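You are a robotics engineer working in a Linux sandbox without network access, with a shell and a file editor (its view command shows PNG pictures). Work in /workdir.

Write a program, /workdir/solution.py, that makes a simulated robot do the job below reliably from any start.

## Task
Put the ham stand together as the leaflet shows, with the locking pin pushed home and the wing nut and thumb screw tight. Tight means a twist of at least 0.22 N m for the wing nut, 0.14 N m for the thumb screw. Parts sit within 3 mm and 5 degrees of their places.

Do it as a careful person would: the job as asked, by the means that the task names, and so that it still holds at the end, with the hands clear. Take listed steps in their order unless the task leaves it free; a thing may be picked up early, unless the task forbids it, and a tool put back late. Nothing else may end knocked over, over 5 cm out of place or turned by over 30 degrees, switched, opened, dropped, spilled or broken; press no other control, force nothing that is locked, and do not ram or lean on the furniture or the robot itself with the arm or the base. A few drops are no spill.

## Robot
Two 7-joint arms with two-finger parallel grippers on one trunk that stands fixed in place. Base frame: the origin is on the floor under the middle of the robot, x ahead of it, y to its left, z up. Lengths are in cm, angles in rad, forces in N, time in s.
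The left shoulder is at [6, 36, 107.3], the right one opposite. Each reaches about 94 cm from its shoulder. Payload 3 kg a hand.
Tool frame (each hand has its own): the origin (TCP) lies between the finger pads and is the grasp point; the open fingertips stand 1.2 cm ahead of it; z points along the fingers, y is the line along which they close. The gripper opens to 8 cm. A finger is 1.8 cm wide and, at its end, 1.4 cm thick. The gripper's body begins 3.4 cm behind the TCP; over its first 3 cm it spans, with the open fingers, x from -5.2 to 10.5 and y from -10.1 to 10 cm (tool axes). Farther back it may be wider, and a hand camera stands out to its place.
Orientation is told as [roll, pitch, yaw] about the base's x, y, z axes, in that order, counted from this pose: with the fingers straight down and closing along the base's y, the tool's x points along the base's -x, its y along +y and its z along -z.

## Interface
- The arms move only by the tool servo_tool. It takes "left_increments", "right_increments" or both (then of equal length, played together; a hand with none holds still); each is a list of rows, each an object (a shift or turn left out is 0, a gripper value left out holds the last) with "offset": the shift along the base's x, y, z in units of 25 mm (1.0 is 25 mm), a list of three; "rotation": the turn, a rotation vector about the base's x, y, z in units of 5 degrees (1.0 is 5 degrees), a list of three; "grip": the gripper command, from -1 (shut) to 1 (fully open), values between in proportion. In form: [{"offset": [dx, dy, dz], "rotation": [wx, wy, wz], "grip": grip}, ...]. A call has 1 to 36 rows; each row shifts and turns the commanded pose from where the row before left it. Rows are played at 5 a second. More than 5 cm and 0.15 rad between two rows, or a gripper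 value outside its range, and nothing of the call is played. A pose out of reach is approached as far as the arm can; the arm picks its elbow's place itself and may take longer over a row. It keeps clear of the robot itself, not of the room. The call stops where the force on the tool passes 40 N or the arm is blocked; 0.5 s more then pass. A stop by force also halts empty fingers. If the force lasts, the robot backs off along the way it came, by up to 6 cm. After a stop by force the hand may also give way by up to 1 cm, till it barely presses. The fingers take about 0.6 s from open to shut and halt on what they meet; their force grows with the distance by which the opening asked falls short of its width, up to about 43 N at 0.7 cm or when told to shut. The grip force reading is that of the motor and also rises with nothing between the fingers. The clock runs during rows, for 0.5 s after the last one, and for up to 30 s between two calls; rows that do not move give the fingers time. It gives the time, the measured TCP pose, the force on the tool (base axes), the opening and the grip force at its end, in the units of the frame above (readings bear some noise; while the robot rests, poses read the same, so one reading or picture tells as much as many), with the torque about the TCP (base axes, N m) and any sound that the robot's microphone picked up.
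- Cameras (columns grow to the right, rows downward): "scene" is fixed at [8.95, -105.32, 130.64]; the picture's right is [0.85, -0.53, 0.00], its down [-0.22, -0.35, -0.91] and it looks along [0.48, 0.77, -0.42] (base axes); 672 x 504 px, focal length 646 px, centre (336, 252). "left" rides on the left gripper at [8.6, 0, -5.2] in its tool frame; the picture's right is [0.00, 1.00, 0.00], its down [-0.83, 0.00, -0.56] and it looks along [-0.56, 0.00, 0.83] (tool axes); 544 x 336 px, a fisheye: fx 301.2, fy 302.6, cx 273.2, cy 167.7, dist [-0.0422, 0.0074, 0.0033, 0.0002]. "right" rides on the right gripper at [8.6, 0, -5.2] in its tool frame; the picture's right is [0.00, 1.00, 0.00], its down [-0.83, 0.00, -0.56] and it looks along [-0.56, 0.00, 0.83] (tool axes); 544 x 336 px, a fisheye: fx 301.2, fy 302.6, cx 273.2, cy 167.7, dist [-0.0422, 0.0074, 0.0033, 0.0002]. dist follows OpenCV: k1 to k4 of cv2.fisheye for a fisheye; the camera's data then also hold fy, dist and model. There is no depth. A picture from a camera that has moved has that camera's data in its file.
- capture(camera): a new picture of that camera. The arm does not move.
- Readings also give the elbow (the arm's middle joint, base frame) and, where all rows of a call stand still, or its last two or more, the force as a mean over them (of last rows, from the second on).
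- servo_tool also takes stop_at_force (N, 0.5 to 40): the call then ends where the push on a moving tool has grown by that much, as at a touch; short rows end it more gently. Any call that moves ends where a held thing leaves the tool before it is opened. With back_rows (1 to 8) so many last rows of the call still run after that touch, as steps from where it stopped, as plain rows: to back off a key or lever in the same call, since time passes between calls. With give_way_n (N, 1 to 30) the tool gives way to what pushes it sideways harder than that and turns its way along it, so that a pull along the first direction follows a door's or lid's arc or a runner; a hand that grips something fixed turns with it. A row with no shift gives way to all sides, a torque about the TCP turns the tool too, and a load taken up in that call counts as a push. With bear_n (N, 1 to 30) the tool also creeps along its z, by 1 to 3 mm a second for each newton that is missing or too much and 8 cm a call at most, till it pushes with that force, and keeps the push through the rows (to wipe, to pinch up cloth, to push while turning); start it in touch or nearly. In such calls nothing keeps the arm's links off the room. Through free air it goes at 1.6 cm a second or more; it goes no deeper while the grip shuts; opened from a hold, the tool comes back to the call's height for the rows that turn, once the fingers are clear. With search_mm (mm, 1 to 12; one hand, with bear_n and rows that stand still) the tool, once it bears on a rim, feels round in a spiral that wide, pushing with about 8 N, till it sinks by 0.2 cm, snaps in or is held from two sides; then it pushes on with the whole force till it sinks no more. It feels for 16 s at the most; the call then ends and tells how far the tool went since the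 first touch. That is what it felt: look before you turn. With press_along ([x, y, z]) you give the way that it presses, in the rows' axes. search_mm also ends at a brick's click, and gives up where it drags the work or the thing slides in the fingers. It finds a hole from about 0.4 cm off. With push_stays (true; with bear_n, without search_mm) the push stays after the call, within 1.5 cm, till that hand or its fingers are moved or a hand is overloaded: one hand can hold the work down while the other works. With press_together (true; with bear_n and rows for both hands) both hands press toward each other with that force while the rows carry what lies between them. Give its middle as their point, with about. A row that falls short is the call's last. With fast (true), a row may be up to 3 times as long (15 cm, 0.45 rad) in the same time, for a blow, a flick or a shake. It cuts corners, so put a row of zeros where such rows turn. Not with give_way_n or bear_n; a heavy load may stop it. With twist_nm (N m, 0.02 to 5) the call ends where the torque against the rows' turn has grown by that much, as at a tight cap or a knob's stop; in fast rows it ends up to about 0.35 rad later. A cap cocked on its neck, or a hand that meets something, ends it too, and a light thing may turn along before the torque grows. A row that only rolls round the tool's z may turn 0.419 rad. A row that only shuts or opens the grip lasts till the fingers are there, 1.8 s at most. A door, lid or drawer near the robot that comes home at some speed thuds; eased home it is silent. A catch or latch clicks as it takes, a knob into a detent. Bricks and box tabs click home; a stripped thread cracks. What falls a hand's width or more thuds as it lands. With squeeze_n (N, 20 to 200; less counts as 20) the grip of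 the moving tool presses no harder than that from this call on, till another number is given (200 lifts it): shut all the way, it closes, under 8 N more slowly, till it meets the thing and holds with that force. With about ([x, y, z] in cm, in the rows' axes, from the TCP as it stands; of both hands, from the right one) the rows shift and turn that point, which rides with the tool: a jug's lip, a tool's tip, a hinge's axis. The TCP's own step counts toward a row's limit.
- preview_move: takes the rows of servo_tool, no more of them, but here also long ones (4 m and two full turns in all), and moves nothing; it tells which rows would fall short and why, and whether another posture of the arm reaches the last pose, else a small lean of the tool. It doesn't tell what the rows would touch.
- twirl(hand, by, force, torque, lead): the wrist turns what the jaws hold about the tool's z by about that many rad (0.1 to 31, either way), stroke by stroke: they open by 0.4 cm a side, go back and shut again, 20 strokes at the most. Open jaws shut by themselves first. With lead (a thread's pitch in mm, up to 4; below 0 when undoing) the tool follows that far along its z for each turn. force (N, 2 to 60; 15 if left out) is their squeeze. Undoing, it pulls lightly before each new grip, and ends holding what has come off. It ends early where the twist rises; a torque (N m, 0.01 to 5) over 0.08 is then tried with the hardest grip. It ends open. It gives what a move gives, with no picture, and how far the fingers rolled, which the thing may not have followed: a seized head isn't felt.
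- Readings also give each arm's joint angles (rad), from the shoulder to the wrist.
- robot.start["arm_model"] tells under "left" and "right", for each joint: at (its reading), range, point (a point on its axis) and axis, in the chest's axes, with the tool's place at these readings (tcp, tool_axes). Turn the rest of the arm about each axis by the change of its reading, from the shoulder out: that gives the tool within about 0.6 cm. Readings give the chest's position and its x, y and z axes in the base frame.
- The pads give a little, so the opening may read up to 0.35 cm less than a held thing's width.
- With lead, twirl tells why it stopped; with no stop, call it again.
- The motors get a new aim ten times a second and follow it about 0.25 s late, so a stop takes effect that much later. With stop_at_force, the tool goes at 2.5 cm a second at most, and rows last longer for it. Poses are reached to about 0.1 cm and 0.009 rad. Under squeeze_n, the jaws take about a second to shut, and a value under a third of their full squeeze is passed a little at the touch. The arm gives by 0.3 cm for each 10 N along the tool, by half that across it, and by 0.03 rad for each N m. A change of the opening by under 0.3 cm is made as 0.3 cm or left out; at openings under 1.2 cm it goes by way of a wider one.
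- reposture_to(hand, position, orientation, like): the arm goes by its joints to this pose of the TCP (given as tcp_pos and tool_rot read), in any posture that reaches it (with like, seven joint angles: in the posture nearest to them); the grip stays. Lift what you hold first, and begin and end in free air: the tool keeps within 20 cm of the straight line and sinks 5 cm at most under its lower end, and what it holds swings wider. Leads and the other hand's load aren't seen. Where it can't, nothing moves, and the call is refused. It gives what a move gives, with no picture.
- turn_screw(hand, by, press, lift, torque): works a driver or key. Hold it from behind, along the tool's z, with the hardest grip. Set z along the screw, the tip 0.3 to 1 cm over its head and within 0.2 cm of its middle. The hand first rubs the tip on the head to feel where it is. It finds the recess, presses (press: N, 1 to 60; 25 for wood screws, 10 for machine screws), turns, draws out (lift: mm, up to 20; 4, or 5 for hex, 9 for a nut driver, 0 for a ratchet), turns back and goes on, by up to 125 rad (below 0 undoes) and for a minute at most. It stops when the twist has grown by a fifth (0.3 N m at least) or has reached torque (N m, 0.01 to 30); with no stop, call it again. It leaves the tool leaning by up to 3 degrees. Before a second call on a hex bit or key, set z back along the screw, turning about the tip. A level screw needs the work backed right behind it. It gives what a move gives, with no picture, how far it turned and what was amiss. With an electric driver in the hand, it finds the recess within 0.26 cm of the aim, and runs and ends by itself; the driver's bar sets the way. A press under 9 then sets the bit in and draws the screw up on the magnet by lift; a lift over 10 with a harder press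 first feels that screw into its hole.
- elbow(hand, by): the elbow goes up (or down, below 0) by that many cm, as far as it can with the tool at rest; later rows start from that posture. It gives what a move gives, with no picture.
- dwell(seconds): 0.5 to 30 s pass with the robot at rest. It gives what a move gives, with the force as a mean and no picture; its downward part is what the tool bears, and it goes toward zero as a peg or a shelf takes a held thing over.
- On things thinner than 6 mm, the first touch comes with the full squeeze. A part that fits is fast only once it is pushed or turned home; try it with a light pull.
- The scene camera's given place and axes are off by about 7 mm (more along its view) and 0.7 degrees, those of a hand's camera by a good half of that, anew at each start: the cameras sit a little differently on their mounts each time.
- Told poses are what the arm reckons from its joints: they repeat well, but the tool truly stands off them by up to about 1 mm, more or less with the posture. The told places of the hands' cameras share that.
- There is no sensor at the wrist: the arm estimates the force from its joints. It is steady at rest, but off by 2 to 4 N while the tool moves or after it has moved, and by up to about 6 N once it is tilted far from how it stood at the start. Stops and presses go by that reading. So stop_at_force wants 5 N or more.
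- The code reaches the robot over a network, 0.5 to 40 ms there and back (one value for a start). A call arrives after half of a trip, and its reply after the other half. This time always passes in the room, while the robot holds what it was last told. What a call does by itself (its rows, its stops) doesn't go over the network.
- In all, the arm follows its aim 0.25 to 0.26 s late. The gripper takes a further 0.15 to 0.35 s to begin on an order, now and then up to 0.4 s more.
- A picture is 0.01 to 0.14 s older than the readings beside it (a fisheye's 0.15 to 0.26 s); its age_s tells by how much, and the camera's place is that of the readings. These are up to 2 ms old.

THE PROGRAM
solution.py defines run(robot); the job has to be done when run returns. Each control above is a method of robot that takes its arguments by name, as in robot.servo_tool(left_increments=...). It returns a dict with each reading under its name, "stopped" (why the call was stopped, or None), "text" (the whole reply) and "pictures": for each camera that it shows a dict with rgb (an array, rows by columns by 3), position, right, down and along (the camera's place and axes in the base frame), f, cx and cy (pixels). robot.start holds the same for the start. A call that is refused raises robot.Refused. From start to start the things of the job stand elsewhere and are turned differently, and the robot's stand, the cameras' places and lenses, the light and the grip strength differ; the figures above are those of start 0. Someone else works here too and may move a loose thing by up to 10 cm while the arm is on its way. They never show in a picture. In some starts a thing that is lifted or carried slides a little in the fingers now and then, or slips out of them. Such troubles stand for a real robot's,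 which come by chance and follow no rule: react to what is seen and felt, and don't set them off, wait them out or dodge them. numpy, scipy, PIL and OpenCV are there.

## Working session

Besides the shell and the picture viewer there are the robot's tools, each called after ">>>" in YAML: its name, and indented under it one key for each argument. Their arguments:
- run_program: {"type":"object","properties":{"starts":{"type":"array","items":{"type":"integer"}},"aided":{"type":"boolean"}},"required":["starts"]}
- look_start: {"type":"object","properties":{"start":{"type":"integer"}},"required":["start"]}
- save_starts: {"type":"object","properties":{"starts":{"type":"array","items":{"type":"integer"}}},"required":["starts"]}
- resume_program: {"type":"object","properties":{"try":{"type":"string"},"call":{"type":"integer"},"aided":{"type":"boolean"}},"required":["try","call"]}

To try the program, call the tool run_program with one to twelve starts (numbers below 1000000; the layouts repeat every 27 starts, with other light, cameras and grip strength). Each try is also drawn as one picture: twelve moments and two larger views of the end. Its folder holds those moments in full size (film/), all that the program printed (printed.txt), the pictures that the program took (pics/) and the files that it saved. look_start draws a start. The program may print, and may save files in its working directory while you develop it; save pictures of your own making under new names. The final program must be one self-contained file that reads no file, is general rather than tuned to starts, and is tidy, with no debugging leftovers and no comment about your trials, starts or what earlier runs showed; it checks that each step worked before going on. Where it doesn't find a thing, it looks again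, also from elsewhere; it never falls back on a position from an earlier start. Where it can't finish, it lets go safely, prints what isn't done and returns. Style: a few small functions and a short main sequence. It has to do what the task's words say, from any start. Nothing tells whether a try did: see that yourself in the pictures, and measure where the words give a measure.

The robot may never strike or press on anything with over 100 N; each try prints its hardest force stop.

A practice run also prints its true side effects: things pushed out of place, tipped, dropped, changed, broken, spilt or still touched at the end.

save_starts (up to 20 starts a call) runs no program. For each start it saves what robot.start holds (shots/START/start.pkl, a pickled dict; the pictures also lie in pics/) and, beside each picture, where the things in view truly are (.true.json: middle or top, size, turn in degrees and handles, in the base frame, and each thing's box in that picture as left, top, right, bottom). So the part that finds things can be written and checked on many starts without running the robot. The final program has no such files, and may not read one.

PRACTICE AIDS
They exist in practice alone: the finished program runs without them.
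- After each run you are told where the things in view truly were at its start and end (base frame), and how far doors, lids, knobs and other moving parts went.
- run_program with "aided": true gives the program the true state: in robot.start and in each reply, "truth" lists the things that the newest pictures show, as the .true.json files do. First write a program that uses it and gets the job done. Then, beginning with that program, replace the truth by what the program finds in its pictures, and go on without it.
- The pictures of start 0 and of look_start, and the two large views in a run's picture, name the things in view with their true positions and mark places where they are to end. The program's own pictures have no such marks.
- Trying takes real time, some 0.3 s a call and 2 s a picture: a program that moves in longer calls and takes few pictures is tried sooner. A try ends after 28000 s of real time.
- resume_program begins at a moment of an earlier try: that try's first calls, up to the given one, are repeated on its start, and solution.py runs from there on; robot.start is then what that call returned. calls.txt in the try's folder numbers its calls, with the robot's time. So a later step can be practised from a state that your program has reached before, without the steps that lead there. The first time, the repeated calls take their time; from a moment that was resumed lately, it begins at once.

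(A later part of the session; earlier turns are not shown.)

```bash
cd /workdir; cat src/d_see.py src/f_bench.py
```

```text
# ---------------------------------------------------------------- seeing

FINGER_SOLID = Solid(FINGER)
DICE = np.random.default_rng(0).normal(size=(1500, 6)) * np.linspace(0, 1, 1500)[:, None] ** .15


class View:
    """A picture from a hand's camera, taken at rest."""

    def __init__(self, arm):
        arm.note(arm.robot.dwell(seconds=.5))
        self.lens = arm.robot.capture(camera=arm.side)['pictures'][arm.side]
        self.arm, self.tool, self.error = arm, arm.tool, np.zeros(6)
        self.blinds = [Thing('finger', FINGER_SOLID, arm.tool @ finger) for finger in fingers(arm.width)]
        self.image = cv2.GaussianBlur(255 * (self.lens['rgb'].astype(np.float32) / 255) ** 1.5, (0, 0), .7)
        self.size = np.array(self.image.shape[1::-1])
        self.discount([])

    @property
    def camera(self):
        return nudge(self.tool @ self.arm.mount, self.error) if self.error.any() else self.tool @ self.arm.mount

    def project(self, x, y, z):
        """The columns and rows of points that are given in the camera's frame."""
        lens, r = self.lens, np.sqrt(x * x + y * y) + 1e-6
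        angle = np.arctan2(r, z)
        square, bent = np.minimum(angle, 1.3) ** 2, 0
        for k in lens['dist'][::-1]:
            bent = (bent + float(k)) * square
        bent = (bent + 1) * angle / r
        return x * bent * float(lens['f']) + float(lens['cx']), y * bent * float(lens['fy']) + float(lens['cy'])

    def pixels(self, points):
        return np.stack(self.project(*carry(inv(self.camera), points).T), -1)

    def covers(self, points, margin):
        pixels = self.pixels(points)
        return ((pixels > -margin) & (pixels < self.size - 1 + margin)).all(-1)

    def sees(self, points, others):
        """Which of the points are in the picture and not hidden."""
        eye, seen = self.camera[:3, 3], self.covers(points, -4)
        rays = unit(points - eye)
        for other in list(others) + self.blinds:
            to = other.middle - eye
            near = np.flatnonzero(seen & (to @ to - (rays @ to) ** 2 < other.shape.radius ** 2))
            if len(near):
                back = inv(other.pose)
                seen[near] = ~other.shape.hides(carry(back, points[near]), carry(back, eye))
        return seen

    def outline(self, thing, others=None):
        """The points of a thing's edges that it and the others don't hide, their pixels, the edges' normals and lengths."""
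        rows = thing.shape.outline(carry(inv(thing.pose), self.camera[:3, 3]))
        if others is not None:
            rows = rows[self.sees(carry(thing.pose, rows[:, :3]), [other for other in others if other is not thing])]
        points = carry(thing.pose, rows[:, :3])
        pixels = self.pixels(points)
        along = (self.pixels(points + .01 * rows[:, 3:6] @ thing.pose[:3, :3].T) - pixels) * 100
        return points, pixels, unit(along)[:, ::-1] * (1, -1), np.linalg.norm(along, axis=1) * rows[:, 12]

    def offsets(self, pixels, normals, reach):
        """How far along each normal the picture has its edge, and how clear that is, from 0 to 1."""
        steps = np.arange(-reach - 1, reach + 1.01, .5)
        lines = pixels[:, None] + steps[:, None] * normals[:, None]
        lines = [(lines + k * normals[:, None, ::-1] * (1, -1)).astype(np.float32) for k in (-1, 0, 1)]
        profile = np.mean([cv2.remap(self.image, line, None, cv2.INTER_LINEAR, borderMode=cv2.BORDER_REPLICATE) for line in lines], 0)
        slope = np.linalg.norm(profile[:, 2:] - profile[:, :-2], axis=2) / (2 * np.sqrt(profile.mean((1, 2)) + 8))[:, None]
        peak = (slope[:, 1:-1] >= slope[:, :-2]) & (slope[:, 1:-1] > slope[:, 2:])
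        merit = peak * np.sqrt(slope[:, 1:-1]) * np.exp(-(steps[2:-2] / reach) ** 2)
        row, best = np.arange(len(pixels)), merit.argmax(1)
        a, b, c = (slope[row, best + k] for k in range(3))
        offset = steps[best + 2] + (.25 * (a - c) / np.minimum(a - 2 * b + c, -1e-6)).clip(-.5, .5)
        return offset, (merit[row, best] > 0) * (b > .12) * b / (b + .4)

    def discount(self, things):
        """Leaves what these things cover out of the edge maps; of a wide slab, only its rim."""
        self.maps, self.covered = {}, np.zeros(self.size[::-1], np.uint8)
        for thing in things + self.blinds:
            for body in thing.shape.bodies:
                corners = carry(thing.pose, body.hull.points)
                if body.hull.area > 1000:
                    _, pixels, normals, lengths = self.outline(thing, [])
                    ends = pixels[:, None] + (lengths[:, None] * normals[:, ::-1] * (1, -1))[:, None] * [[-.5], [.5]]
                    cv2.polylines(self.covered, ends.round().astype(np.int32), False, 1, 2)
                elif self.covers(corners, 20).any():
                    rim = cv2.convexHull(self.pixels(corners).round().astype(np.int32))
                    cv2.polylines(cv2.fillConvexPoly(self.covered, rim, 1), [rim], True, 1, 2)

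    def edge_maps(self, reach):
        """For eight directions: how much more of such an edge lies within reach of a pixel than is usual there."""
        if reach not in self.maps:
            rows, columns = np.gradient(self.image, axis=(0, 1))
            square = ((columns + 1j * rows) ** 2).sum(2) / (cv2.blur(self.image.mean(2), (9, 9)) + 8)
            slope, angle = np.sqrt(abs(square)).astype(np.float32), np.angle(square) / 2
            grid, across = np.mgrid[:self.size[1], :self.size[0]][::-1], np.array([np.cos(angle), np.sin(angle)])
            crest = np.all([slope >= cv2.remap(slope, *(grid + k * across).astype(np.float32), cv2.INTER_LINEAR) for k in (1, -1)], 0)
            maps, crest = [], crest & (self.covered == 0)
            for way in np.arange(8) * np.pi / 8:
                edges = crest * (slope > .12) * slope / (slope + .4) * np.exp(-6 * np.sin(angle - way) ** 2)
                near = cv2.dilate(edges.astype(np.float32), cv2.getStructuringElement(cv2.MORPH_ELLIPSE, (2 * reach - 1,) * 2))
                maps.append(cv2.GaussianBlur(near, (0, 0), .3 + reach / 3) - .7 * cv2.GaussianBlur(near, (0, 0), 4 * reach) - .03)
            self.maps[reach] = np.pad((np.array(maps) * (self.covered == 0))[:, 2:-2, 2:-2], ((0, 0), (2, 2), (2, 2)))
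        return self.maps[reach]

    def matches(self, thing, steps, blur, count, others=None):
        """The edge maps' values at so many points of a thing's outline, after each of many small steps of it."""
        points, _, normals, lengths = self.outline(thing, others)
        if lengths.sum() < 20:
            return np.zeros((len(steps), 0), np.float32)
        picks = np.searchsorted(np.cumsum(lengths), np.arange(.5, count) / count * lengths.sum())
        points, ways = points[picks], np.round(np.arctan2(*normals[picks].T[::-1]) * 8 / np.pi).astype(np.int32) % 8
        back, (width, height) = inv(self.camera), map(int, self.size)
        maps = self.edge_maps(int(np.clip(blur * self.lens['f'] / np.linalg.norm(carry(back, thing.middle)) + 1, 2, 5)))
        rates = np.concatenate([np.tile(np.eye(3)[:, None], (1, count, 1)), np.cross(np.eye(3)[:, None], points - thing.middle)])
        rates = np.concatenate([rates @ back[:3, :3].T, carry(back, points)[None]]).transpose(2, 0, 1)
        columns, rows = self.project(*np.c_[steps, np.ones(len(steps))].astype(np.float32) @ rates.astype(np.float32))
        columns, rows = ((at + .5).clip(0, most - 1).astype(np.int32) for at, most in ((columns, width), (rows, height)))
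        return maps.take((ways * height + rows) * width + columns)


def merits(thing, steps, views, *options):
    """How strongly the pictures speak for a thing after each of many steps."""
    values = np.hstack([np.zeros((len(steps), 0), np.float32)] + [view.matches(thing, steps, *options) for view in views])
    return values.sum(1) / np.sqrt((values != 0).sum(1) + 40)


def search(shape, poses, spots, step, views, count):
    """So many different poses, out of all poses at all spots, in which a shape matches the pictures best."""
    found, best = [], []
    cells = np.unique(np.floor((spots - spots.min(0)) / max(13, 1.2 * shape.radius)), axis=0, return_inverse=True)[1]
    for near in (spots[cells == cell] for cell in range(cells.max() + 1)):
        seeing = [view for view in views if view.covers(near, 0).any()]
        for at in poses:
            scores = merits(Thing('', shape, shift(*near.mean(0)) @ at), np.c_[near - near.mean(0), 0 * near], seeing, .6 * step, 40)
            found += [(scores[k], near[k], at) for k in np.argsort(-scores)[:3]]
    for _, spot, at in sorted(found, key=lambda entry: -entry[0]):
        if all(mismatch(shape, shift(*spot) @ at, other) > 2.5 * step for other in best):
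            best.append(shift(*spot) @ at)
            if len(best) == count:
                break
    return best


def mismatch(shape, a, b):
    """How far at most the corners of a shape in one pose are from any in another."""
    corners = shape.corners[::1 + len(shape.corners) // 24]
    return np.linalg.norm(carry(a, corners)[:, None] - carry(b, shape.corners), axis=2).min(1).max()


def spread(shifts, turns, frame=np.eye(4)):
    """How far a pose may be off: cm along the axes of a frame and degrees about them."""
    return np.kron(np.eye(2), frame[:3, :3]) * np.r_[np.broadcast_to(shifts, 3), np.radians(np.broadcast_to(turns, 3))]


def rough_fit(thing, loose, views, others):
    """Moves a thing, within its spread, to about where its edges match the pictures best."""
    x = np.zeros(6)
    for scale in (1.3, .6, .3):
        steps = scale * DICE
        scores = merits(thing, steps @ loose.T, views, .3 * scale * abs(loose[:3]).max(), 100, others) - .03 * ((x + steps) ** 2).sum(1)
        x += steps[scores.argmax()]
        thing.nudge(loose @ steps[scores.argmax()])


def fit(loose, views, others, reaches=(4, 3, 2, 1.5), calibrate=False):
    """Moves things, given with their spreads, until their edges lie on those in the pictures.

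    The cameras' mounts are fitted too if asked.  Tells for each thing how well it agrees, from 0 to 1.
    """
    arms = list(dict.fromkeys(view.arm for view in views)) if calibrate else []
    spreads = dict(loose) | {view: spread(.04, .05) for view in views[len(views) == 1:]} | {arm: spread(.5, .6) for arm in arms}
    columns = {key: slice(6 * k, 6 * k + 6) for k, key in enumerate(spreads)}
    x, scores = np.zeros(6 * len(spreads)), np.zeros(len(loose))
    for reach in reaches:
        parts = []
        for view, (k, thing) in itertools.product(views, enumerate(loose)):
            points, pixels, normals, lengths = view.outline(thing, others)
            if len(points):
                pull = np.stack([((view.pixels(points + .01 * e) - pixels) * normals).sum(1) * 100 for e in np.eye(3)], 1)
                rates = np.zeros((len(points), len(x)))
                about_eye = -np.c_[pull, np.cross(points - view.camera[:3, 3], pull)]
                for key, rate in ((thing, np.c_[pull, np.cross(points - thing.middle, pull)]), (view, about_eye),
                                  (view.arm, about_eye @ np.kron(np.eye(2), view.tool[:3, :3]))):
                    if key in spreads:
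                        rates[:, columns[key]] = rate @ spreads[key]
                parts.append((rates, *view.offsets(pixels, normals, reach), np.minimum(lengths / 4, 1), np.full(len(points), k)))
        if not parts:
            break
        rates, offsets, clear, lengths, owners = map(np.concatenate, zip(*parts))
        step = np.zeros(len(x))
        for _ in range(6):
            weights = clear * lengths / (1 + ((offsets - rates @ step) / (reach / 3)) ** 2) ** 2
            step = np.linalg.solve(rates.T @ (rates * weights[:, None]) + np.eye(len(x)), rates.T @ (weights * offsets) - x)
        x += step
        for key in spreads:
            change = spreads[key] @ step[columns[key]]
            if key in loose:
                key.nudge(change)
            elif key in arms:
                key.mount = nudge(key.mount, change)
            else:
                key.error = key.error + change
        hits = clear * lengths * np.exp(-(offsets - rates @ step) ** 2)
        scores = np.bincount(owners, hits, len(loose)) / (np.bincount(owners, lengths, len(loose)) + 5)
    for view in views:
        view.error = np.zeros(6)
    return scores


# ---------------------------------------------------------------- the bench

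TABLE = 80.
DOWN = turn(Y, 180)
SEEN, SURE = .3, .42


def on_top(cm=.3, degrees=3.):
    return spread((cm, cm, .03), (.1, .1, degrees))


def in_hand(arm, loose=1.):
    return spread((.15 * loose, .03, .1 * loose), (.5, 3 * loose, 1), arm.tool)


class Bench:
    """The two arms and all that is known to stand before them."""

    def __init__(self, robot):
        self.arms = [Arm(robot, side) for side in ('left', 'right')]
        self.things, self.done, self.missing, self.rounds = {}, [], [], itertools.count()

    def other(self, arm):
        return self.arms[arm is self.arms[0]]

    def fences(self, part=None):
        """The table, and the room to keep out of: behind and beside the work, and where a missing part may be."""
        board, back = self.things['board'].pose, 14.7
        end = carry(inv(board), self.things['base'].pose[:3, 3])[0] + 22.4
        if part:
            back = max(back, carry(inv(board) @ part.pose, part.shape.corners)[:, 1].max() + 1.5)
        bodies = [box(-80, 120, -45, 80, -30, 0), prism(0, -60, 100, (back, 0), (back, 3.8), (back + 1.7, 5.4), (80, 5.4), (80, 0)), box(-60, 100, 40, 80, 0, 50),
                  box(-60, -24, -12, 80, 0, 21), prism(0, end, 120, (-13.5, 0), (.5, 26.7), (9.5, 26.7), (-4.5, 0)),
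                  prism(0, end + 6, 120, (-15, 0), (-1, 26.7), (80, 26.7), (80, 0))]
        if self.missing:
            bodies.append(box(-24, 22, -16, 20, 0, 1.4 + max(LEAFLET[name][0].high[2] for name in self.missing)))
        return [Thing('fence', Solid([body]), board) for body in bodies]

    def obstacles(self, arm=None, part=None):
        """All that is in an arm's way, but for the part it works on."""
        things = [thing for thing in self.things.values() if thing is not part and not (arm and thing is arm.held)]
        return things + self.fences(part or arm and arm.held) + ([self.other(arm).body()] if arm else [])

    def travel(self, arm, to):
        arm.travel(to, self.obstacles(arm))

    def park(self, arm):
        rest = shift(40, -45 * arm.chain.mirror, 114) @ DOWN
        if apart(arm.tool, rest)[0] > 2:
            self.travel(arm, rest)

    def measure(self, loose, views, **options):
        """Fits things to pictures and tells how well each agrees; what a hand holds is known anew by that."""
        others = list(self.things.values())
        for thing in loose:
            rough_fit(thing, loose[thing], views, others)
        scores = fit(loose, views, others, **options)
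        for arm in self.arms:
            if arm.held in loose:
                arm.hold = inv(arm.tool) @ arm.held.pose
        return scores

    def look(self, arm, point, distance, unlike=()):
        """Takes a picture of a point from a free place, unlike the places of some earlier pictures."""
        self.park(self.other(arm))
        turns = [turn(Z, yaw) @ turn(Y, -pitch) @ DOWN for yaw in range(0, 360, 20) for pitch in (-30, -15, 0, 15, 30)]
        aims = [np.array((0, -.1, 1)) * distance * k for k in (1, 1.2, 1.4)]
        tools = np.array([shift(*point - carry(at @ arm.mount, aim)) @ at for at in turns for aim in aims])
        eyes, things = (tools @ arm.mount)[:, :3, 3], self.obstacles(arm)
        q, costs = arm.chain.solve(tools)
        costs += .3 * abs(q - arm.joints).sum(1) + 3 * (1 - unit(eyes - point)[:, 2]) + 4 * np.linalg.norm(eyes - point, axis=1) / distance
        for view in unlike:
            costs += 2 * np.exp(-(np.array([apart(view.tool, at)[1] for at in tools]) / 50) ** 2)
            costs += 2 * np.exp(-(np.linalg.norm(eyes - view.camera[:3, 3], axis=1) / (.4 * distance)) ** 2)
        costs[arm.room(q, things, tools) < 2.5] = np.inf
        for k in np.argsort(costs)[:np.isfinite(costs).sum()]:
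            sight = np.linspace(point + 4 * unit(eyes[k] - point), eyes[k], 30)
            if clearance(sight[None], self.things.values())[0] > .5:
                arm.travel(tools[k], things)
                return View(arm)
        raise Trouble('the %s arm finds no place to look from' % arm.side)

    def looks(self, point, distances, arm=None):
        """Pictures of a point from different sides."""
        views = []
        for distance in distances:
            views.append(self.look(arm or self.arms[int(point[1] < 0)], point, distance, views))
        return views


# ---------------------------------------------------------------- finding things

def grid(centre, reach, step):
    """Spots on the table round a point."""
    spots = np.mgrid[-reach:reach:step, -reach:reach:step, :1].reshape(3, -1).T + (step / 2, step / 2, 0)
    return spots[np.linalg.norm(spots, axis=1) < reach] + (*centre[:2], TABLE)


def resting_spots(bench, centre, reach, step):
    """Where a part may rest near a point: on the table, on the board or the base, or on the crockery behind them."""
    spots, tops = grid(centre, reach, step), [bench.things['board'], bench.things['base']]
    outside = [(abs(carry(inv(top.pose), spots)[:, :2]) - top.shape.high[:2]).max(1) for top in tops]
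    back = carry(inv(tops[0].pose), spots)[:, 1]
    levels = [(0, (np.min(outside, 0) > -1.5) & (back > -16.5)), (1.4, outside[0] < 1.5), (2.8, outside[1] < 1.5), (3.7, back > 18)]
    return np.vstack([spots[where] + height * Z for height, where in levels])


def guesses(bench, thing, poses, spots, step, views):
    """Poses of a thing that the pictures speak for, each after its score; the best comes first."""
    others, found = [other for other in bench.things.values() if other is not thing], []
    for view in views:
        view.discount(others)
    for thing.pose in search(thing.shape, poses, spots, step, views, 6):
        score, = bench.measure({thing: spread(.7 * step, np.degrees(step / thing.shape.radius))}, views)
        if clearance(carry(thing.pose, thing.shape.corners)[None], others)[0] > -.5:
            found.append((score, thing.pose))
    for view in views:
        view.discount([])
    return sorted(found, key=lambda guess: -guess[0])


def calibrate(bench, views):
    """Fits the cameras' mounts along with all that has been found."""
    loose = {thing: spread(.1, 1) if thing.name in LEAFLET else on_top(.5, 2) for thing in bench.things.values()}
    return fit(loose, views, list(loose), (14, 10, 7, 5, 3, 2, 1.5, 1.5)[4 * (len(loose) > 2):], calibrate=True)


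def find_tops(bench, old):
    """Finds the board and the base, first from afar, and tells the pictures that it took."""
    table = Thing('table', Solid([box(48, 150, -100, 100, 0, TABLE + 24)]), np.eye(4))
    aside = 3 * np.sin(2 * next(bench.rounds))
    for arm in bench.arms:
        arm.travel(shift(44, aside - 24 * arm.chain.mirror, TABLE + 40) @ DOWN, [table, bench.other(arm).body(), *old.values()])
    views, found = [View(arm) for arm in bench.arms], {}
    for name, shape, yaws in (('board', BOARD, range(-135, -44, 3)), ('base', BASE, range(0, 360, 3))):
        top = Thing(name, shape, None)
        best = guesses(bench, top, [turn(Z, yaw) for yaw in yaws], grid((70, 0), 42, 1.2), 1.2, views)
        if not best or best[0][0] < .2:
            raise Trouble('the %s is not in sight' % name)
        top.pose = shift(*best[0][1][:2, 3], TABLE) @ turn(Z, heading(best[0][1]))
        found[name] = top
    bench.things.update(found)
    for name in bench.done:
        bench.things[name] = Thing(name, old[name].shape, found['base'].pose @ inv(old['base'].pose) @ old[name].pose)
    for arm, top in zip(bench.arms, found.values()):
        views += bench.looks(top.middle, (27,) * 4, arm)
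    if calibrate(bench, views)[:2].min() < SEEN:
        raise Trouble('the board and the base are not clear in the pictures')
    return views


def confirm(bench, part, poses, views):
    """Whether the pictures show a part in one of some likely poses."""
    for part.pose in poses:
        if bench.measure({part: spread((.15, .15, .05), 1.5)}, views)[0] > SEEN + .05:
            return True
    return False


def scrutinize(bench, part, at, step):
    """Looks closely where a part may be: the best score, its pose and the pictures."""
    kind, part.pose = part.shape, at
    try:
        views = bench.looks(part.middle, (12 + 1.5 * kind.radius,) * 3)
    except Trouble:
        return 0, at, []
    spots = resting_spots(bench, part.middle, 1 + kind.radius / 3, step)
    found = [(bench.measure({part: spread(step, np.degrees(step / kind.radius))}, views)[0], part.pose)]
    found += guesses(bench, part, kind.headings(kind.leans, min(20, np.degrees(step / kind.radius))), spots, step, views)
    print(' close', part.name, np.round([g[0] for g in found], 2))
    return *max(found, key=lambda guess: guess[0]), views


def locate(bench, part, views, last):
    """Finds a part where it was last, or else anywhere; tells the pictures that it took of it."""
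    kind, found = part.shape, []
    step = min(1.2, kind.radius / 4.5)
    tried = [scrutinize(bench, part, at, .8 * step) for at in last]
    spots = resting_spots(bench, carry(bench.things['board'].pose, (10, 4, 0)), 38 + 20 * len(last), step)
    for rest in kind.rests:
        if all(guess[0] < SURE for guess in tried + found):
            found += guesses(bench, part, kind.headings([rest], np.degrees(step / kind.radius)), spots, step, views)
    for _, at in sorted(found, key=lambda guess: -guess[0]):
        if len(tried) < 6 and all(score < SURE and np.linalg.norm(carry(at - other, kind.middle)) > 2 for score, other, _ in tried):
            tried.append(scrutinize(bench, part, at, .8 * step))
    score, part.pose, close = max(tried, key=lambda guess: guess[0], default=(0, None, None))
    if score < SEEN:
        raise Trouble('the %s is not in sight' % part.name)
    return close


def take_stock(bench, doubted=None):
    """Finds everything anew; a doubted part is not expected where it was."""
    old, bench.things = bench.things, {}
    bench.missing = sorted((name for name in LEAFLET if name not in bench.done), key=lambda name: -LEAFLET[name][0].high[2])
    views = find_tops(bench, old)
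    board = bench.things['board'].pose
    for name in list(bench.missing):
        part, likely = Thing(name, LEAFLET[name][0], None), [board @ HOLDERS[name]] if name in HOLDERS else []
        if name in old and name != doubted:
            likely += [old[name].pose, board @ inv(old['board'].pose) @ old[name].pose]
        if confirm(bench, part, likely, views[2:]):
            bench.things[name] = part
            bench.missing.remove(name)
    while bench.missing:
        part = Thing(bench.missing[0], LEAFLET[bench.missing[0]][0], None)
        views += locate(bench, part, views[:10], [old[part.name].pose] if part.name in old else [])
        bench.things[bench.missing.pop(0)] = part
    calibrate(bench, views + bench.looks(bench.things['base'].middle, (17, 17), bench.arms[1]))
```

```bash
cd /workdir; cat src/g_steps.py; cat harness.py fake.py lay.py t8.py build.py
```

```text
# ---------------------------------------------------------------- carrying

SQUEEZE = 40


def opening(tool, width, things):
    """The widest useful opening of the jaws that is clear at a tool pose."""
    for slack in (2., 1.4):
        if width + slack <= 8 and clearance(carry(tool, hand_points(width + slack))[None], things)[0] > .3:
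            return width + slack
    return min(8, width + SLACK)


def level(part):
    """Of the like poses of a lying round part, takes the one whose line of closing is level."""
    axis = part.pose[:3, 2]
    if part.shape.fold == ROUND and abs(axis[2]) < .95:
        across = unit(np.cross(Z, axis))
        part.pose = pose(part.pose[:3, 3], np.c_[np.cross(across, axis), across, axis])


def check_hold(bench, arm, loose=1.):
    """Sees how the held part sits in the jaws."""
    before = arm.hold
    score, = bench.measure({arm.held: in_hand(arm, loose)}, [View(arm)])
    print('  hold', arm.width, round(score, 2), gap(before, arm.hold).round(2))
    if arm.width < arm.leg.grasp.width - .5:
        raise Trouble('the %s has slipped out' % arm.held.name)


def pick(bench, leg, part):
    """Takes a part by the grasp of a leg and lifts it."""
    arm, grasp = leg.arm, leg.grasp
    bench.park(bench.other(arm))
    things = bench.obstacles(arm, part)
    part.pose = visit(arm, part.shape, leg.source, [grasp], things)[1][0]
    arm.shunned.append(part.pose @ grasp.tool)
    arm.grip(opening(part.pose @ grasp.tool, grasp.width, things + [part]))
    arm.travel(part.pose @ grasp.tool @ shift(z=-grasp.back), things + [part])
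    before = part.pose
    score, = bench.measure({part: on_top(.3, np.degrees(.3 / part.shape.radius))}, [View(arm)])
    print(' pick', part.name, arm.side, round(score, 2), gap(before, part.pose).round(2))
    if score < .22:
        raise Trouble('the %s is not where it was' % part.name)
    tool = part.pose @ grasp.tool
    arm.move(tool @ shift(z=-grasp.back))
    arm.move(tool @ shift(z=-2), step=.7)
    arm.move(tool, step=.5, stop_at_force=10)
    if apart(arm.tool, tool)[0] > .5:
        raise Trouble('the hand met something on its way to the ' + part.name)
    arm.grip(0, squeeze_n=SQUEEZE)
    if abs(arm.width + .08 - grasp.width) > .25:
        raise Trouble('the jaws missed the ' + part.name)
    arm.held, arm.hold, arm.leg = part, inv(arm.tool) @ part.pose, leg
    arm.hold[1, 3] -= (arm.hold @ grasp.tool)[1, 3]
    arm.move(shift(*leg.source.way) @ arm.tool, step=.7)
    check_hold(bench, arm)


def withdraw(bench, arm, part):
    """Opens the jaws and draws the hand back from a part."""
    arm.held = None
    arm.grip(opening(arm.tool, arm.width + .1, bench.obstacles(arm)))
    points = carry(inv(arm.tool) @ part.pose, part.shape.skin)
    arm.move(arm.tool @ shift(z=min(-3.5, points[abs(points[:, 0]) < 2.2, 2].min(initial=0) - 2.5)), step=1)


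def hover(bench, arm, stop, receiver, over):
    """Brings the held part so far over a stop, by the look of both, and tells where it is to go."""
    part = arm.held
    place = inv(receiver.pose) @ visit(arm, part.shape, stop, [arm.leg.grasp], bench.obstacles(arm))[1][0]
    way = unit(stop.way)
    bench.travel(arm, shift(*stop.way) @ receiver.pose @ place @ inv(arm.hold))
    for loose in (1.5, .5):
        before = arm.hold, receiver.pose
        free = spread((.15, .15, .05), .6) if receiver.name in LEAFLET else on_top(.15, .6)
        scores = bench.measure({part: in_hand(arm, loose), receiver: free}, [View(arm)])
        print('  hover', scores.round(2), gap(before[0], arm.hold).round(2), gap(before[1], receiver.pose).round(2))
        arm.move(shift(*way * (over + .3)) @ receiver.pose @ place @ inv(arm.hold), step=.5)
    return receiver.pose @ place


def lower(arm, goal, way, over):
    """Lowers the held part to a pose, feeling round if it lands on a rim; tells how far above that it stays."""
    def height():
        return (arm.held.pose - goal)[:3, 3] @ way

    arm.settle(shift(*way * (over + .2)) @ goal @ inv(arm.hold))
    if arm.move(shift(*way * -.1) @ goal @ inv(arm.hold), step=.2, stop_at_force=6) and height() > .5:
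        arm.bear(-way, 5)
        print('  landed', round(height(), 2))
        if height() > max(.3, over - .5):
            arm.bear(-way, 6, rows=2, search_mm=3)
        arm.move(shift(*way * -.1) @ goal @ inv(arm.hold), step=.2, stop_at_force=8)
    print('  lowered', (inv(goal) @ arm.held.pose)[:3, 3].round(2))
    return height()


def put_down(bench, arm, stop):
    """Leaves the held part at a stop on the board or the base."""
    part = arm.held
    top = min((bench.things[name] for name in ('board', 'base')), key=lambda top: clearance(stop.pose[None, None, :3, 3], [top], far=50.))
    over = part.shape.stroke if part.name in HOLDERS and apart(stop.pose, top.pose @ HOLDERS[part.name])[0] < .5 else .3
    goal = hover(bench, arm, stop, top, over)
    lower(arm, goal, Z, over)
    part.pose = goal
    withdraw(bench, arm, part)
    before = part.pose
    score, = bench.measure({part: on_top(.4, np.degrees(.5 / part.shape.radius))}, [View(arm)])
    print('  put', round(score, 2), gap(before, part.pose).round(2))


def stops_for(bench, part, things):
    """Where a part can wait for a new grasp."""
    board, base = bench.things['board'], bench.things['base']
    tops = [(board, [(x, y, 1.4) for x in (-14, -7, 0, 7, 14) for y in (-11, -4, 3)]),
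            (base, [(x, y, 2.8) for x in (-18, -8, 0, 8) for y in (-5.6, 5.6)] + [(0, 0, 2.55), (8, 0, 2.8)])]
    holder = [Stop(board.pose @ HOLDERS[part.name], LIFT, 3)] if part.shape in (SCREW, PIN) else []
    return holder + waysides(part.shape, tops, things)


def fetch(bench, part, target, arms=None, apt=lambda grasp: True):
    """Gets a part into a hand by a grasp that suits its target, with stops on the way if need be; tells the arm."""
    for _ in range(4):
        level(part)
        things = bench.obstacles(None, part)
        leg = plan(bench.arms, part.shape, Stop(part.pose, LIFT, 0), target, stops_for(bench, part, things), things, apt)
        pick(bench, leg, part)
        if leg.target is target:
            return leg.arm
        put_down(bench, leg.arm, leg.target)
    raise Trouble('the %s gets no nearer to its place' % part.name)
"dev only: logging, snapshots and truth seeds"
import sys,os,pickle,io,time,traceback,glob
sys.path.insert(0,'/workdir')
import core
from core import *
from lay import NAMES,SH,truepose,layout
np.set_printoptions(precision=3,suppress=True,linewidth=200)
SHAPES={k:v for k,v in vars(core).items() if isinstance(v,Solid)}
class Robot:
    def __init__(s,r): s.r=r; s.start=r.start; s.Refused=r.Refused; s.n=0; s.truth={}; s.texts=[]; s.up(r.start)
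    def up(s,r):
        for t in r.get('truth',[]) or []: s.truth[t['name'],round(t['centre'][1]/4) if 'block' in t['name'] else 0]=t
        s.last={**s.__dict__.get("last",{}),**r}
    def __getattr__(s,k):
        f=getattr(s.r,k)
        def g(**kw):
            r=f(**kw); s.n+=1; s.up(r)
            ex=[l for l in r['text'].split('\n') if l.strip() and 'joints allow' not in l and not l.startswith(('left_','right_','chest','clock','head'))]
            ex=[l.replace("the commanded pose now lies on the row's line, as far along as the tool got","").replace("the force on the tool changed by as much as was asked","force") for l in ex]
            if ex and k not in('capture','preview_move'): print('   [%d %s] %s'%(s.n,k,' | '.join(ex)[:400]))
            return r
        return g
def dumps(o):
    f=io.BytesIO(); p=pickle.Pickler(f); ids={id(v):k for k,v in SHAPES.items()}
    p.persistent_id=lambda x:'robot' if isinstance(x,Robot) else ids.get(id(x)); p.dump(o); return f.getvalue()
def loads(b,robot=None):
    u=pickle.Unpickler(io.BytesIO(b)); u.persistent_load=lambda k:robot if k=='robot' else SHAPES[k]; return u.load()
LOG=[]; CUR={}
_init=View.__init__
def init(s,arm):
    _init(s,arm); b=CUR.get('bench')
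    LOG.append(dict(n=arm.robot.n,side=arm.side,lens=s.lens,tool=s.tool,width=arm.width,mount=arm.mount,held=arm.held and arm.held.name,tag=CUR.get('tag'),things={k:t.pose for k,t in b.things.items()} if b else {},truth=list(arm.robot.truth.values())))
    s.log=LOG[-1]
View.__init__=init
_fit=core.fit
def fit2(loose,views,others,**kw):
    r=_fit(loose,views,others,**kw)
    for v in views:
        if hasattr(v,'log'): v.log.setdefault('fits',{}).update({t.name:(t.pose,float(x)) for t,x in zip(loose,r)}); v.log['mount']=v.arm.mount
    return r
core.fit=fit2
def snap(robot,o,tag=''):
    open('snap%d.pkl'%robot.n,'wb').write(dumps(o)); print('== snap',robot.n,tag)
def unsnap(robot,run,n):
    robot.n=n; return loads(open(glob.glob('/workdir/runs/%s*/snap%d.pkl'%(run,n))[0],'rb').read(),robot)
def main(go):
    def run(robot):
        t=time.time()
        try: go(Robot(robot))
        except Exception: print(traceback.format_exc()[-900:])
        finally: pickle.dump(LOG,open('log.pkl','wb')); print('real %.0fs'%(time.time()-t))
    return run
def seed(bench,s):
    bench.things=layout(s%27)
    for t in bench.things.values():
        if getattr(t.shape,'fold',1)==ROUND and abs(t.pose[2,2])<.95:
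            z=t.pose[:3,2]; y=unit(np.cross(Z,z)); t.pose[:3,:3]=np.c_[np.cross(y,z),y,z]
def whichstart(): return int(os.getcwd().split('start')[-1].split('_')[0])
class Offline(View):
    def __init__(s,l,arm=None):
        s.lens,s.tool,s.error,s.log=l['lens'],l['tool'],np.zeros(6),l
        s.arm=arm or type('A',(),dict(mount=l['mount'],side=l['side']))()
        s.blinds=[Thing('finger',FINGER_SOLID,s.tool@f) for f in fingers(l['width'])]
        s.image=cv2.GaussianBlur(255*(s.lens['rgb'].astype(np.float32)/255)**1.5,(0,0),.7); s.size=np.array(s.image.shape[1::-1]); s.discount([])
def things_of(l,fitted=True):
    T={k:Thing(k,SH[k],p) for k,p in l['things'].items()}
    if fitted:
        for k,(p,_) in l.get('fits',{}).items():
            if k in SH: T[k]=Thing(k,SH[k],p)
    return T
def picture(v,things,others=(),size=520,crop=None,gamma=.7,pad=15,label='',dots=True):
    from PIL import Image,ImageDraw
    uv=[v.outline(t,others)[1] for t in things]; lo,hi=np.zeros(2,int),v.size
    if crop is not None:
        c=np.vstack([v.pixels(carry(t.pose,t.shape.corners)) if isinstance(t,Thing) else v.pixels(np.array(t)) for t in crop]); lo=np.clip(c.min(0)-pad,0,v.size-20).astype(int); hi=np.clip(c.max(0)+pad,lo+20,v.size).astype(int)
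    k=size/max(hi-lo); a=(255*(v.lens['rgb'][lo[1]:hi[1],lo[0]:hi[0]]/255.)**gamma).astype(np.uint8)
    im=Image.fromarray(a).resize((int((hi[0]-lo[0])*k),int((hi[1]-lo[1])*k)),Image.BICUBIC); d=ImageDraw.Draw(im)
    if dots:
      for u,col in zip(uv,itertools.cycle([(0,255,0),(255,0,255),(0,255,255),(255,255,0)])):
        for x,y in (u-lo+.5)*k: d.rectangle([x-.5,y-.5,x+.5,y+.5],fill=col)
    d.text((2,2),label,fill=(255,0,0)); return im
def tile(ims,f='/tmp/a.png',width=1600):
    from PIL import Image
    x=y=h=0; pos=[]
    for im in ims:
        if x+im.width>width: x=0;y+=h+2;h=0
        pos.append((x,y)); x+=im.width+2; h=max(h,im.height)
    W=Image.new('RGB',(width,y+h))
    for im,p in zip(ims,pos): W.paste(im,p)
    W.save(f)
def getlog(run): return pickle.load(open(glob.glob('/workdir/runs/%s*/log.pkl'%run)[0],'rb'))
"dev only: kinematic stand-in for the robot; no pictures"
from harness import *
import harness
class Fake(Robot):
    class Refused(Exception): pass
    def __init__(s,k):
        s.start=pickle.load(open(f'/workdir/shots/{k}/start.pkl','rb')); s.s={a:b for a,b in s.start.items() if a not in('pictures','arm_model')}; s.n=0; s.truth={}; s.rows=0; s.last=s.s
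        s.ch={h:Chain(s.start,h) for h in('left','right')}; s.want=0; s.worst=(9,None)
        for h,c in s.ch.items(): c.low,c.high=np.transpose(s.start['arm_model'][h]['range'])+[[.03],[-.03]]; c.low[3]=.5
    def dwell(s,**k): s.n+=1; return dict(s.s,stopped=None,text='')
    def capture(s,camera): s.n+=1; return dict(pictures={camera:s.start['pictures'][camera]})
    def servo_tool(s,about=None,**k):
        s.n+=1
        for h,c in s.ch.items():
            rows=k.get(h+'_increments'); 
            if not rows: continue
            assert len(rows)<=36
            T=read_pose(s.s,h); q=np.array(s.s[h+'_joint angles']); s.rows+=len(rows)
            for r in rows:
                st=np.r_[np.array(r.get('offset',(0,0,0)))*2.5,np.radians(r.get('rotation',(0,0,0)))*5]
                assert np.linalg.norm(st[:3])<5 and np.linalg.norm(st[3:])<.42
                T=nudge(T,st); q=c.solve(T[None],q,pull=0,rounds=3)[0][0]
                if 'grip' in r: s.s[h+'_grip_width']=max((r['grip']+1)*4,s.want-.08 if r['grip']<=-1 else 0)
            T=c.forward(q[None])[0][0]; s.s[h+'_tcp_pos']=list(T[:3,3]); s.s[h+'_tool_rot']=list(Rotation.from_matrix((T@turn(Y,180))[:3,:3]).as_euler('xyz')); s.s[h+'_joint angles']=list(q)
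        return dict(s.s,stopped=None,text='')
core.fit=lambda loose,*a,**k:np.ones(len(loose))*.5
def fromsnap(run,n):
    k=int(glob.glob('/workdir/runs/%s*'%run)[0].split('start')[-1]); robot=Fake(k%27); bench=unsnap(robot,run,n)
    for a in bench.arms:
        h=a.side; robot.s.update({h+'_tcp_pos':list(a.tool[:3,3]),h+'_tool_rot':list(Rotation.from_matrix((a.tool@turn(Y,180))[:3,:3]).as_euler('xyz')),h+'_joint angles':list(a.joints),h+'_grip_width':a.width})
    return robot,bench
Fake.twirl=lambda s,**k:dict(s.s,stopped=None,text='')
"true layouts from saved shots (dev only)"
import json,glob,pickle
from core import *
NAMES={'ham stand base':'base','upright arm':'upright','locking pin':'pin','steel spike':'spike','drip dish':'dish','hoof collar':'collar','brass washer':'washer','wing nut':'wing nut','thumb screw':'thumb screw','ham stand parts board':'board','cradle block':'block'}
SH={'base':BASE,'board':BOARD,'block':BLOCK,**{n:k[0] for n,k in LEAFLET.items()}}
def truepose(t):
    n=NAMES[t['name']]; sh=SH[n]; R=turn(Z,t['yaw'])@turn(X,t.get('tilt',0))
    if n=='pin': R=turn(Z,t['yaw'])@turn(X,90)
    return shift(*t['centre'])@R@shift(*-sh.middle)
def truths(s):
    T={}
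    for k in (s,s+27,s-27):
      for f in glob.glob(f'/workdir/shots/{k}/pics/*.true.json'):
        for t in json.load(open(f))['things']:
            if t['name'] in NAMES: T.setdefault((t['name'],round(t['centre'][1]/4) if 'block' in t['name'] else 0),t)
    return list(T.values())
def layout(s):
    out={}
    for t in sorted(truths(s),key=lambda t:t['centre'][1]):
        n=NAMES[t['name']]; m=n if n!='block' else ('first block' if 'first block' not in out else 'second block')
        out[m]=Thing(m,SH[n],truepose(t))
    return out
"offline: plans every carry of a layout"
from fake import *
import contextlib
core.rough_fit=lambda*a:0
_pick=core.pick
def pick(bench,leg,part):
    leg.arm.robot.want=leg.grasp.width; CUR['txt']+=leg.arm.side[0]; _pick(bench,leg,part); CUR['txt']+='%.0f(%.0f)'%(np.degrees(np.arccos(-leg.arm.tool[2,2].clip(-1,1))),leg.cost)
core.pick=pick
names=[n for n in LEAFLET if n[:3] in sys.argv[1] or sys.argv[1]=='all']
for s in map(int,sys.argv[2:]):
    robot=Fake(s); bench=Bench(robot); seed(bench,s); t0=time.time(); CUR['txt']=''
    with contextlib.redirect_stdout(io.StringIO()):
      for n,(kind,on,place) in LEAFLET.items():
        part=bench.things[n]; G=bench.things[on].pose@place; way=kind.stroke+1.2
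        if kind is NUT: G=G@turn(Z,90)
        if kind is PIN: G=G@shift(z=3.3); way-=3.3
        try:
            if n in names:
                CUR['txt']+=' '+n[:3]+':'; target=Stop(G,G[:3,2]*way,0)
                arm=fetch(bench,part,target); goal=hover(bench,arm,target,bench.things[on],way-1.2); arm.move(goal@inv(arm.hold)); withdraw(bench,arm,part)
        except Trouble as e:
            CUR['txt']+='FAIL(%s@%s)'%(str(e)[:22],'/'.join(f.name for f in traceback.extract_tb(e.__traceback__)[2:4])); open('/tmp/fail_%d_%s.pkl'%(s,n[:3]),'wb').write(dumps((bench,robot.s)))
            for a in bench.arms: a.held=None; robot.s.update({k:v for k,v in robot.start.items() if k.startswith(a.side)}); a.note(robot.s)
        part.pose=bench.things[on].pose@place
        for a in bench.arms: a.shunned=[]
    print(s,'%.0fs'%(time.time()-t0),CUR['txt'],flush=True); LOG.clear()
import sys,glob
files=sorted(glob.glob('/workdir/src/*.py'))
src=''.join(open(f).read() for f in files)
open('/workdir/core.py','w').write(src)
if 'final' in sys.argv: open('/workdir/solution.py','w').write(src)
```

```bash
cd /workdir; ls runs; cat runs/023*/solution.py; echo ------; cat runs/024*/solution.py; echo -----; cat runs/017*/solution.py; echo ----; cat exp.py
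```

```text
002_start1
004_start0
005_start0
006_start0
007_start0
008_start10
009_start10
010_start10
011_start10
012_start10
013_start10
014_start10
015_start37
016_start37
017_start37
018_start37
019_start37
020_start37
021_start37
022_start37
023_start37
024_start37
025_start37
026_start37
027_start1
027_start14
027_start17
027_start18
027_start2
027_start21
027_start24
027_start26
027_start3
027_start6
027_start8
027_start9
import sys; sys.path.insert(0,'/workdir')
from exp import *
@main
def run(robot):
    bench=unsnap(robot,'016',171); CUR['bench']=bench; T=bench.things
    arm=bench.arms[0]
    for a in bench.arms: a.note(robot.start)
    part=arm.held; goal=T['upright'].pose@LEAFLET['wing nut'][2]@turn(Z,90); at=lambda z:goal@shift(z=z)@inv(arm.hold)
    if abs(rel(goal,part)[5])>90: goal=goal@turn(Z,180)
    tz=lambda:robot.last[arm.side+'_wrist_torque'][2]
    def tzm(n=3): return round(np.mean([tz()]+[arm.note(robot.dwell(seconds=.5)) and tz() for _ in range(n)]),2)
    settle(arm,at(1.55)); arm.play([{}]*8,bear_n=5); release(bench,arm)
    seatp=T['upright'].pose@LEAFLET['wing nut'][2]
    arm,yaw=turner(bench,seatp@shift(z=2.5),[180],45,part); bench.park(bench.other(arm)); arm.grip(5.4)
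    tool=lambda h,a:seatp@shift(z=1.7+h)@turn(Z,yaw+a)@DOWN
    spin=lambda deg,n:[dict(rotation=list(arm.tool[:3,2]*deg/n/5))]*n
    def back(an,h):
        g=gap(arm.tool@turn(Z,-an),tool(h,40)); arm.play([dict(grip=.35)]+spin(-an,4)+[dict(offset=list(g[:3]/2.5),rotation=list(np.degrees(g[3:])/5))])
    bench.travel(arm,tool(4.5,40)); bench.measure({T['upright']:spread((.2,.2,.1),.7),part:spread(.2,3)},[View(arm)]); seatp=T['upright'].pose@LEAFLET['wing nut'][2]
    h=.85; arm.move(tool(h,40),step=1)
    for k in range(40):
        h=max(0,h-.032); a=arm.tool; c=robot.last.get('clock',0)
        st=arm.play([dict(grip=-1)]+spin(80,4 if k<19 else 10),squeeze_n=30,twist_nm=.45)['stopped']; an=apart(a,arm.tool)[1]; print(k,c,arm.width,round(an),arm.force,tz())
        if st and 'torque' in st and h<.3: print('mean',tzm()); break
        back(an,h)
        if k%6==5 or k>22: View(arm); print(truth(robot,'wing nut'))
    View(arm); print(truth(robot,'wing nut')); snap(robot,bench,'tight')
    for sq,lim in ((30,.6),(60,1.),(100,2.5)):
        back(an,0); View(arm); print(truth(robot,'wing nut')); t0=tzm(); arm.grip(0,squeeze_n=sq); print('w',arm.width,t0,tzm()); a=arm.tool
        for k in range(12):
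            arm.play(spin(5,1)); an=apart(a,arm.tool)[1]; t=tzm(1); print(round(an),round(t-t0,2),arm.width,end=' | ')
            if t-t0>lim: break
        View(arm); print(truth(robot,'wing nut'),truth(robot,'ham stand base'))
    arm.grip(5.4); arm.move(shift(z=4)@arm.tool); part.pose=seatp; snap(robot,bench,'nut done')
------
import sys; sys.path.insert(0,'/workdir')
from exp import *
@main
def run(robot):
    bench=unsnap(robot,'023',271); CUR['bench']=bench; T=bench.things
    arm=bench.arms[1]; part=T['wing nut']; arm.note(robot.dwell(seconds=.5))
    tz=lambda:robot.last[arm.side+'_wrist_torque'][2]
    def tzm(n=3): return round(np.mean([tz()]+[arm.note(robot.dwell(seconds=.5)) and tz() for _ in range(n)]),2)
    seatp=T['upright'].pose@LEAFLET['wing nut'][2]
    tool=lambda h,a:seatp@shift(z=1.7+h)@turn(Z,180+a)@DOWN
    spin=lambda deg,n:[dict(rotation=list(arm.tool[:3,2]*deg/n/5))]*n
    for sq,lim in ((30,.5),(30,.5),(30,.5),(60,1.),(100,2.5)):
        arm.grip(5.4); arm.move(tool(0,40)); View(arm); print(truth(robot,'wing nut')); t0=tzm(); arm.grip(0,squeeze_n=sq); print('w',sq,arm.width,t0,tzm()); a=arm.tool
        for k in range(13):
            arm.play(spin(6,1)); an=apart(a,arm.tool)[1]; t=tzm(1); print(round(an),round(t-t0,2),arm.width,end=' | ')
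            if t-t0>lim: break
        View(arm); print(truth(robot,'wing nut'),truth(robot,'ham stand base'),truth(robot,'upright arm'))
    arm.grip(5.4); arm.move(shift(z=3)@arm.tool); part.pose=seatp; snap(robot,bench,'nut done')
-----
import sys; sys.path.insert(0,'/workdir')
from exp import *
@main
def run(robot):
    bench=unsnap(robot,'016',58); CUR['bench']=bench; T=bench.things
    print(apart(bench.arms[0].tool,read_pose(robot.start,'left')))
    for a in bench.arms: a.note(robot.start)
    arm,goal=bring(bench,'pin'); part=arm.held; o=bench.other(arm)
    bench.look(o,carry(goal,(0,0,6)),20); hold_down(bench,o); View(o)
    at=lambda z:goal@shift(z=z)@inv(arm.hold)
    settle(arm,at(5.7)); print(' over',rel(goal,part),arm.force); z=5.7
    while z>-.6:
        z-=.45; r=arm.play([dict(offset=list(-goal[:3,2]*.15/2.5))]*3+[{}]*3); o.note(r); print('%.2f'%z,rel(goal,part),arm.force,o.force,o.tool[:3,3])
        if r['stopped']: break
    View(o); View(arm); print(arm.width)
    done(bench,arm,goal); o.grip(5); o.move(o.tool@shift(z=-5)); bench.park(arm)
    print(bench.measure({part:spread(.3,2),T['base']:on_top(0)},[bench.look(o,part.middle,18)]),rel(T['base'].pose@LEAFLET['pin'][2],part))
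----
from harness import *
def calibrate(bench):
    T=bench.things; views=[]
    for arm,names in zip(bench.arms,(('board',)*4,('base',)*4)):
        arm.grip(8); bench.park(bench.other(arm)); mine=[]
        for n in names: mine.append(bench.look(arm,carry(T[n].pose,(0,0,2)),27,mine))
        views+=mine
    before=[a.mount for a in bench.arms]; b0=T['base'].pose
    sc=bench.measure({T[n]:spread((.5,.5,.02),(.05,.05,2)) for n in('base','board')},views,reaches=(14,10,7,5,3,2,1.5,1.5),calibrate=True)
    print('cal',sc,[gap(m,a.mount) for m,a in zip(before,bench.arms)],gap(b0,T['base'].pose))
def stops(bench,part,things):
    kind=part.shape; T=bench.things
    rests=[r for r in kind.rests if r[2,2]>.99 and kind is not PIN or kind in(UPRIGHT,NUT,SCREW,PIN) and abs(r[2,0])<.05 and r[2,2]>-.9]
    tops=[(T['board'],[(x,y,1.4) for x in(-14,-7,0,7,14) for y in(-11,-4,3)]),(T['base'],[(x,y,2.78) for x in(-8,0,8) for y in(-5.8,5.8)]+[(0,0,2.48),(8,0,2.78),(-18,5.5,2.78),(-18,-5.5,2.78)])]
    return waysides(kind,rests,tops,things)
def bring(bench,name,over=.5):
    CUR['tag']=name
    kind,on,place=LEAFLET[name]; part=bench.things[name]; G=bench.things[on].pose@place
    if kind is NUT: G=G@turn(Z,90)
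    target=Stop(G,G[:3,2]*(kind.stroke+1.2),0)
    while True:
        things=bench.obstacles(None,part)
        leg=plan(bench.arms,kind,Stop(part.pose,LIFT,0),target,stops(bench,part,things),things,lambda g: True)
        pick(bench,leg,part)
        if leg.target is target: break
        put_down(bench,leg)
    return leg.arm,hover(bench,leg,bench.things[on],over)
def simple(bench,name):
    arm,goal=bring(bench,name); part=arm.held
    st=arm.move(goal@shift(z=-.1)@inv(arm.hold),step=.3,stop_at_force=7)
    print(' seat',name,st,gap(goal,part.pose),arm.force)
    View(arm); release(bench,arm)
    part.pose=goal; sc=bench.measure({part:spread(.2,2)},[View(arm)]); print(' after',sc,gap(goal,part.pose)); snap(arm.robot,bench,name)
def rel(goal,part): g=inv(goal)@part.pose; return np.r_[g[:3,3],np.degrees(gap(np.eye(4),g)[3:])].round(2)
def settle(arm,to):
    for _ in range(5):
        arm.move(to,step=.4)
        if np.linalg.norm((inv(to)@arm.tool)[:3,3])<.045: break
def feel(arm,goal,n=8,mm=3,**k):
    arm.play([{}]*2,bear_n=n,search_mm=mm,press_along=list(-goal[:3,2]),**k)
def seat(bench,arm,goal,deep=.25):
    part=arm.held; at=lambda z:goal@shift(z=z)@inv(arm.hold)
    settle(arm,at(part.shape.stroke+.2)); print(' over',rel(goal,part),arm.force)
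    st=arm.move(at(-.1),step=.2,stop_at_force=6); print(' seat',bool(st),rel(goal,part),arm.force)
    if rel(goal,part)[2]>part.shape.stroke-deep:
        feel(arm,goal); print(' felt',rel(goal,part),arm.force)
    View(arm)
def done(bench,arm,goal):
    part=arm.held; part.pose=goal; release(bench,arm)
    sc=bench.measure({part:spread(.2,2)},[View(arm)]); print(' after',part.name,sc,rel(goal,part)); snap(arm.robot,bench,part.name)
def simple(bench,name):
    arm,goal=bring(bench,name); seat(bench,arm,goal); done(bench,arm,goal)
def hold_down(bench,arm,n=25):
    up=bench.things['upright']; things=bench.obstacles(arm,up)
    gs=[g for g in UPRIGHT.grasps if g.tool[2,3]>18 and g.tool[0,3]<2]
    costs=visit(arm,UPRIGHT,Stop(up.pose,LIFT,0),gs,things)[0]; g=gs[costs.argmin()]; print(' hold',costs.min(),g.tool[:3,2])
    arm.grip(5); arm.travel(up.pose@g.tool@shift(z=-g.back),things+[up])
    b=up.pose; print(bench.measure({up:spread((.2,.2,.05),.7)},[View(arm)]),gap(b,up.pose))
    arm.move(up.pose@g.tool@shift(z=-g.back)); arm.move(up.pose@g.tool,step=.6); arm.grip(0,squeeze_n=60)
    f=arm.force; a=arm.tool; arm.play([{}]*10,bear_n=n,press_along=[0,0,-1],push_stays=True); print(' pressed',arm.width,f,arm.force,gap(a,arm.tool))
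def truth(robot,name): return [(t['centre'],t['yaw'],t['tilt']) for k,t in robot.truth.items() if k[0]==name]
def roll(arm,deg,**k):
    n=int(abs(deg)/12)+1; r=arm.play([dict(rotation=list(arm.tool[:3,2]*deg/n/5))]*n,**k); return r
def turner(bench,axis,yaws,half,part):
    best=[]
    for arm in bench.arms:
        for yaw in yaws:
            tools=np.array([axis@turn(Z,yaw+a)@DOWN for a in (half,0,-half)]); q,c=arm.chain.solve(tools[1:2]); q,c=arm.chain.solve(tools,q[0],pull=0)
            best.append((c.max(),arm.side,yaw,arm))
    best.sort(key=lambda b:b[:3]); print([b[:3] for b in best[:3]]); return best[0][3],best[0][2]
```

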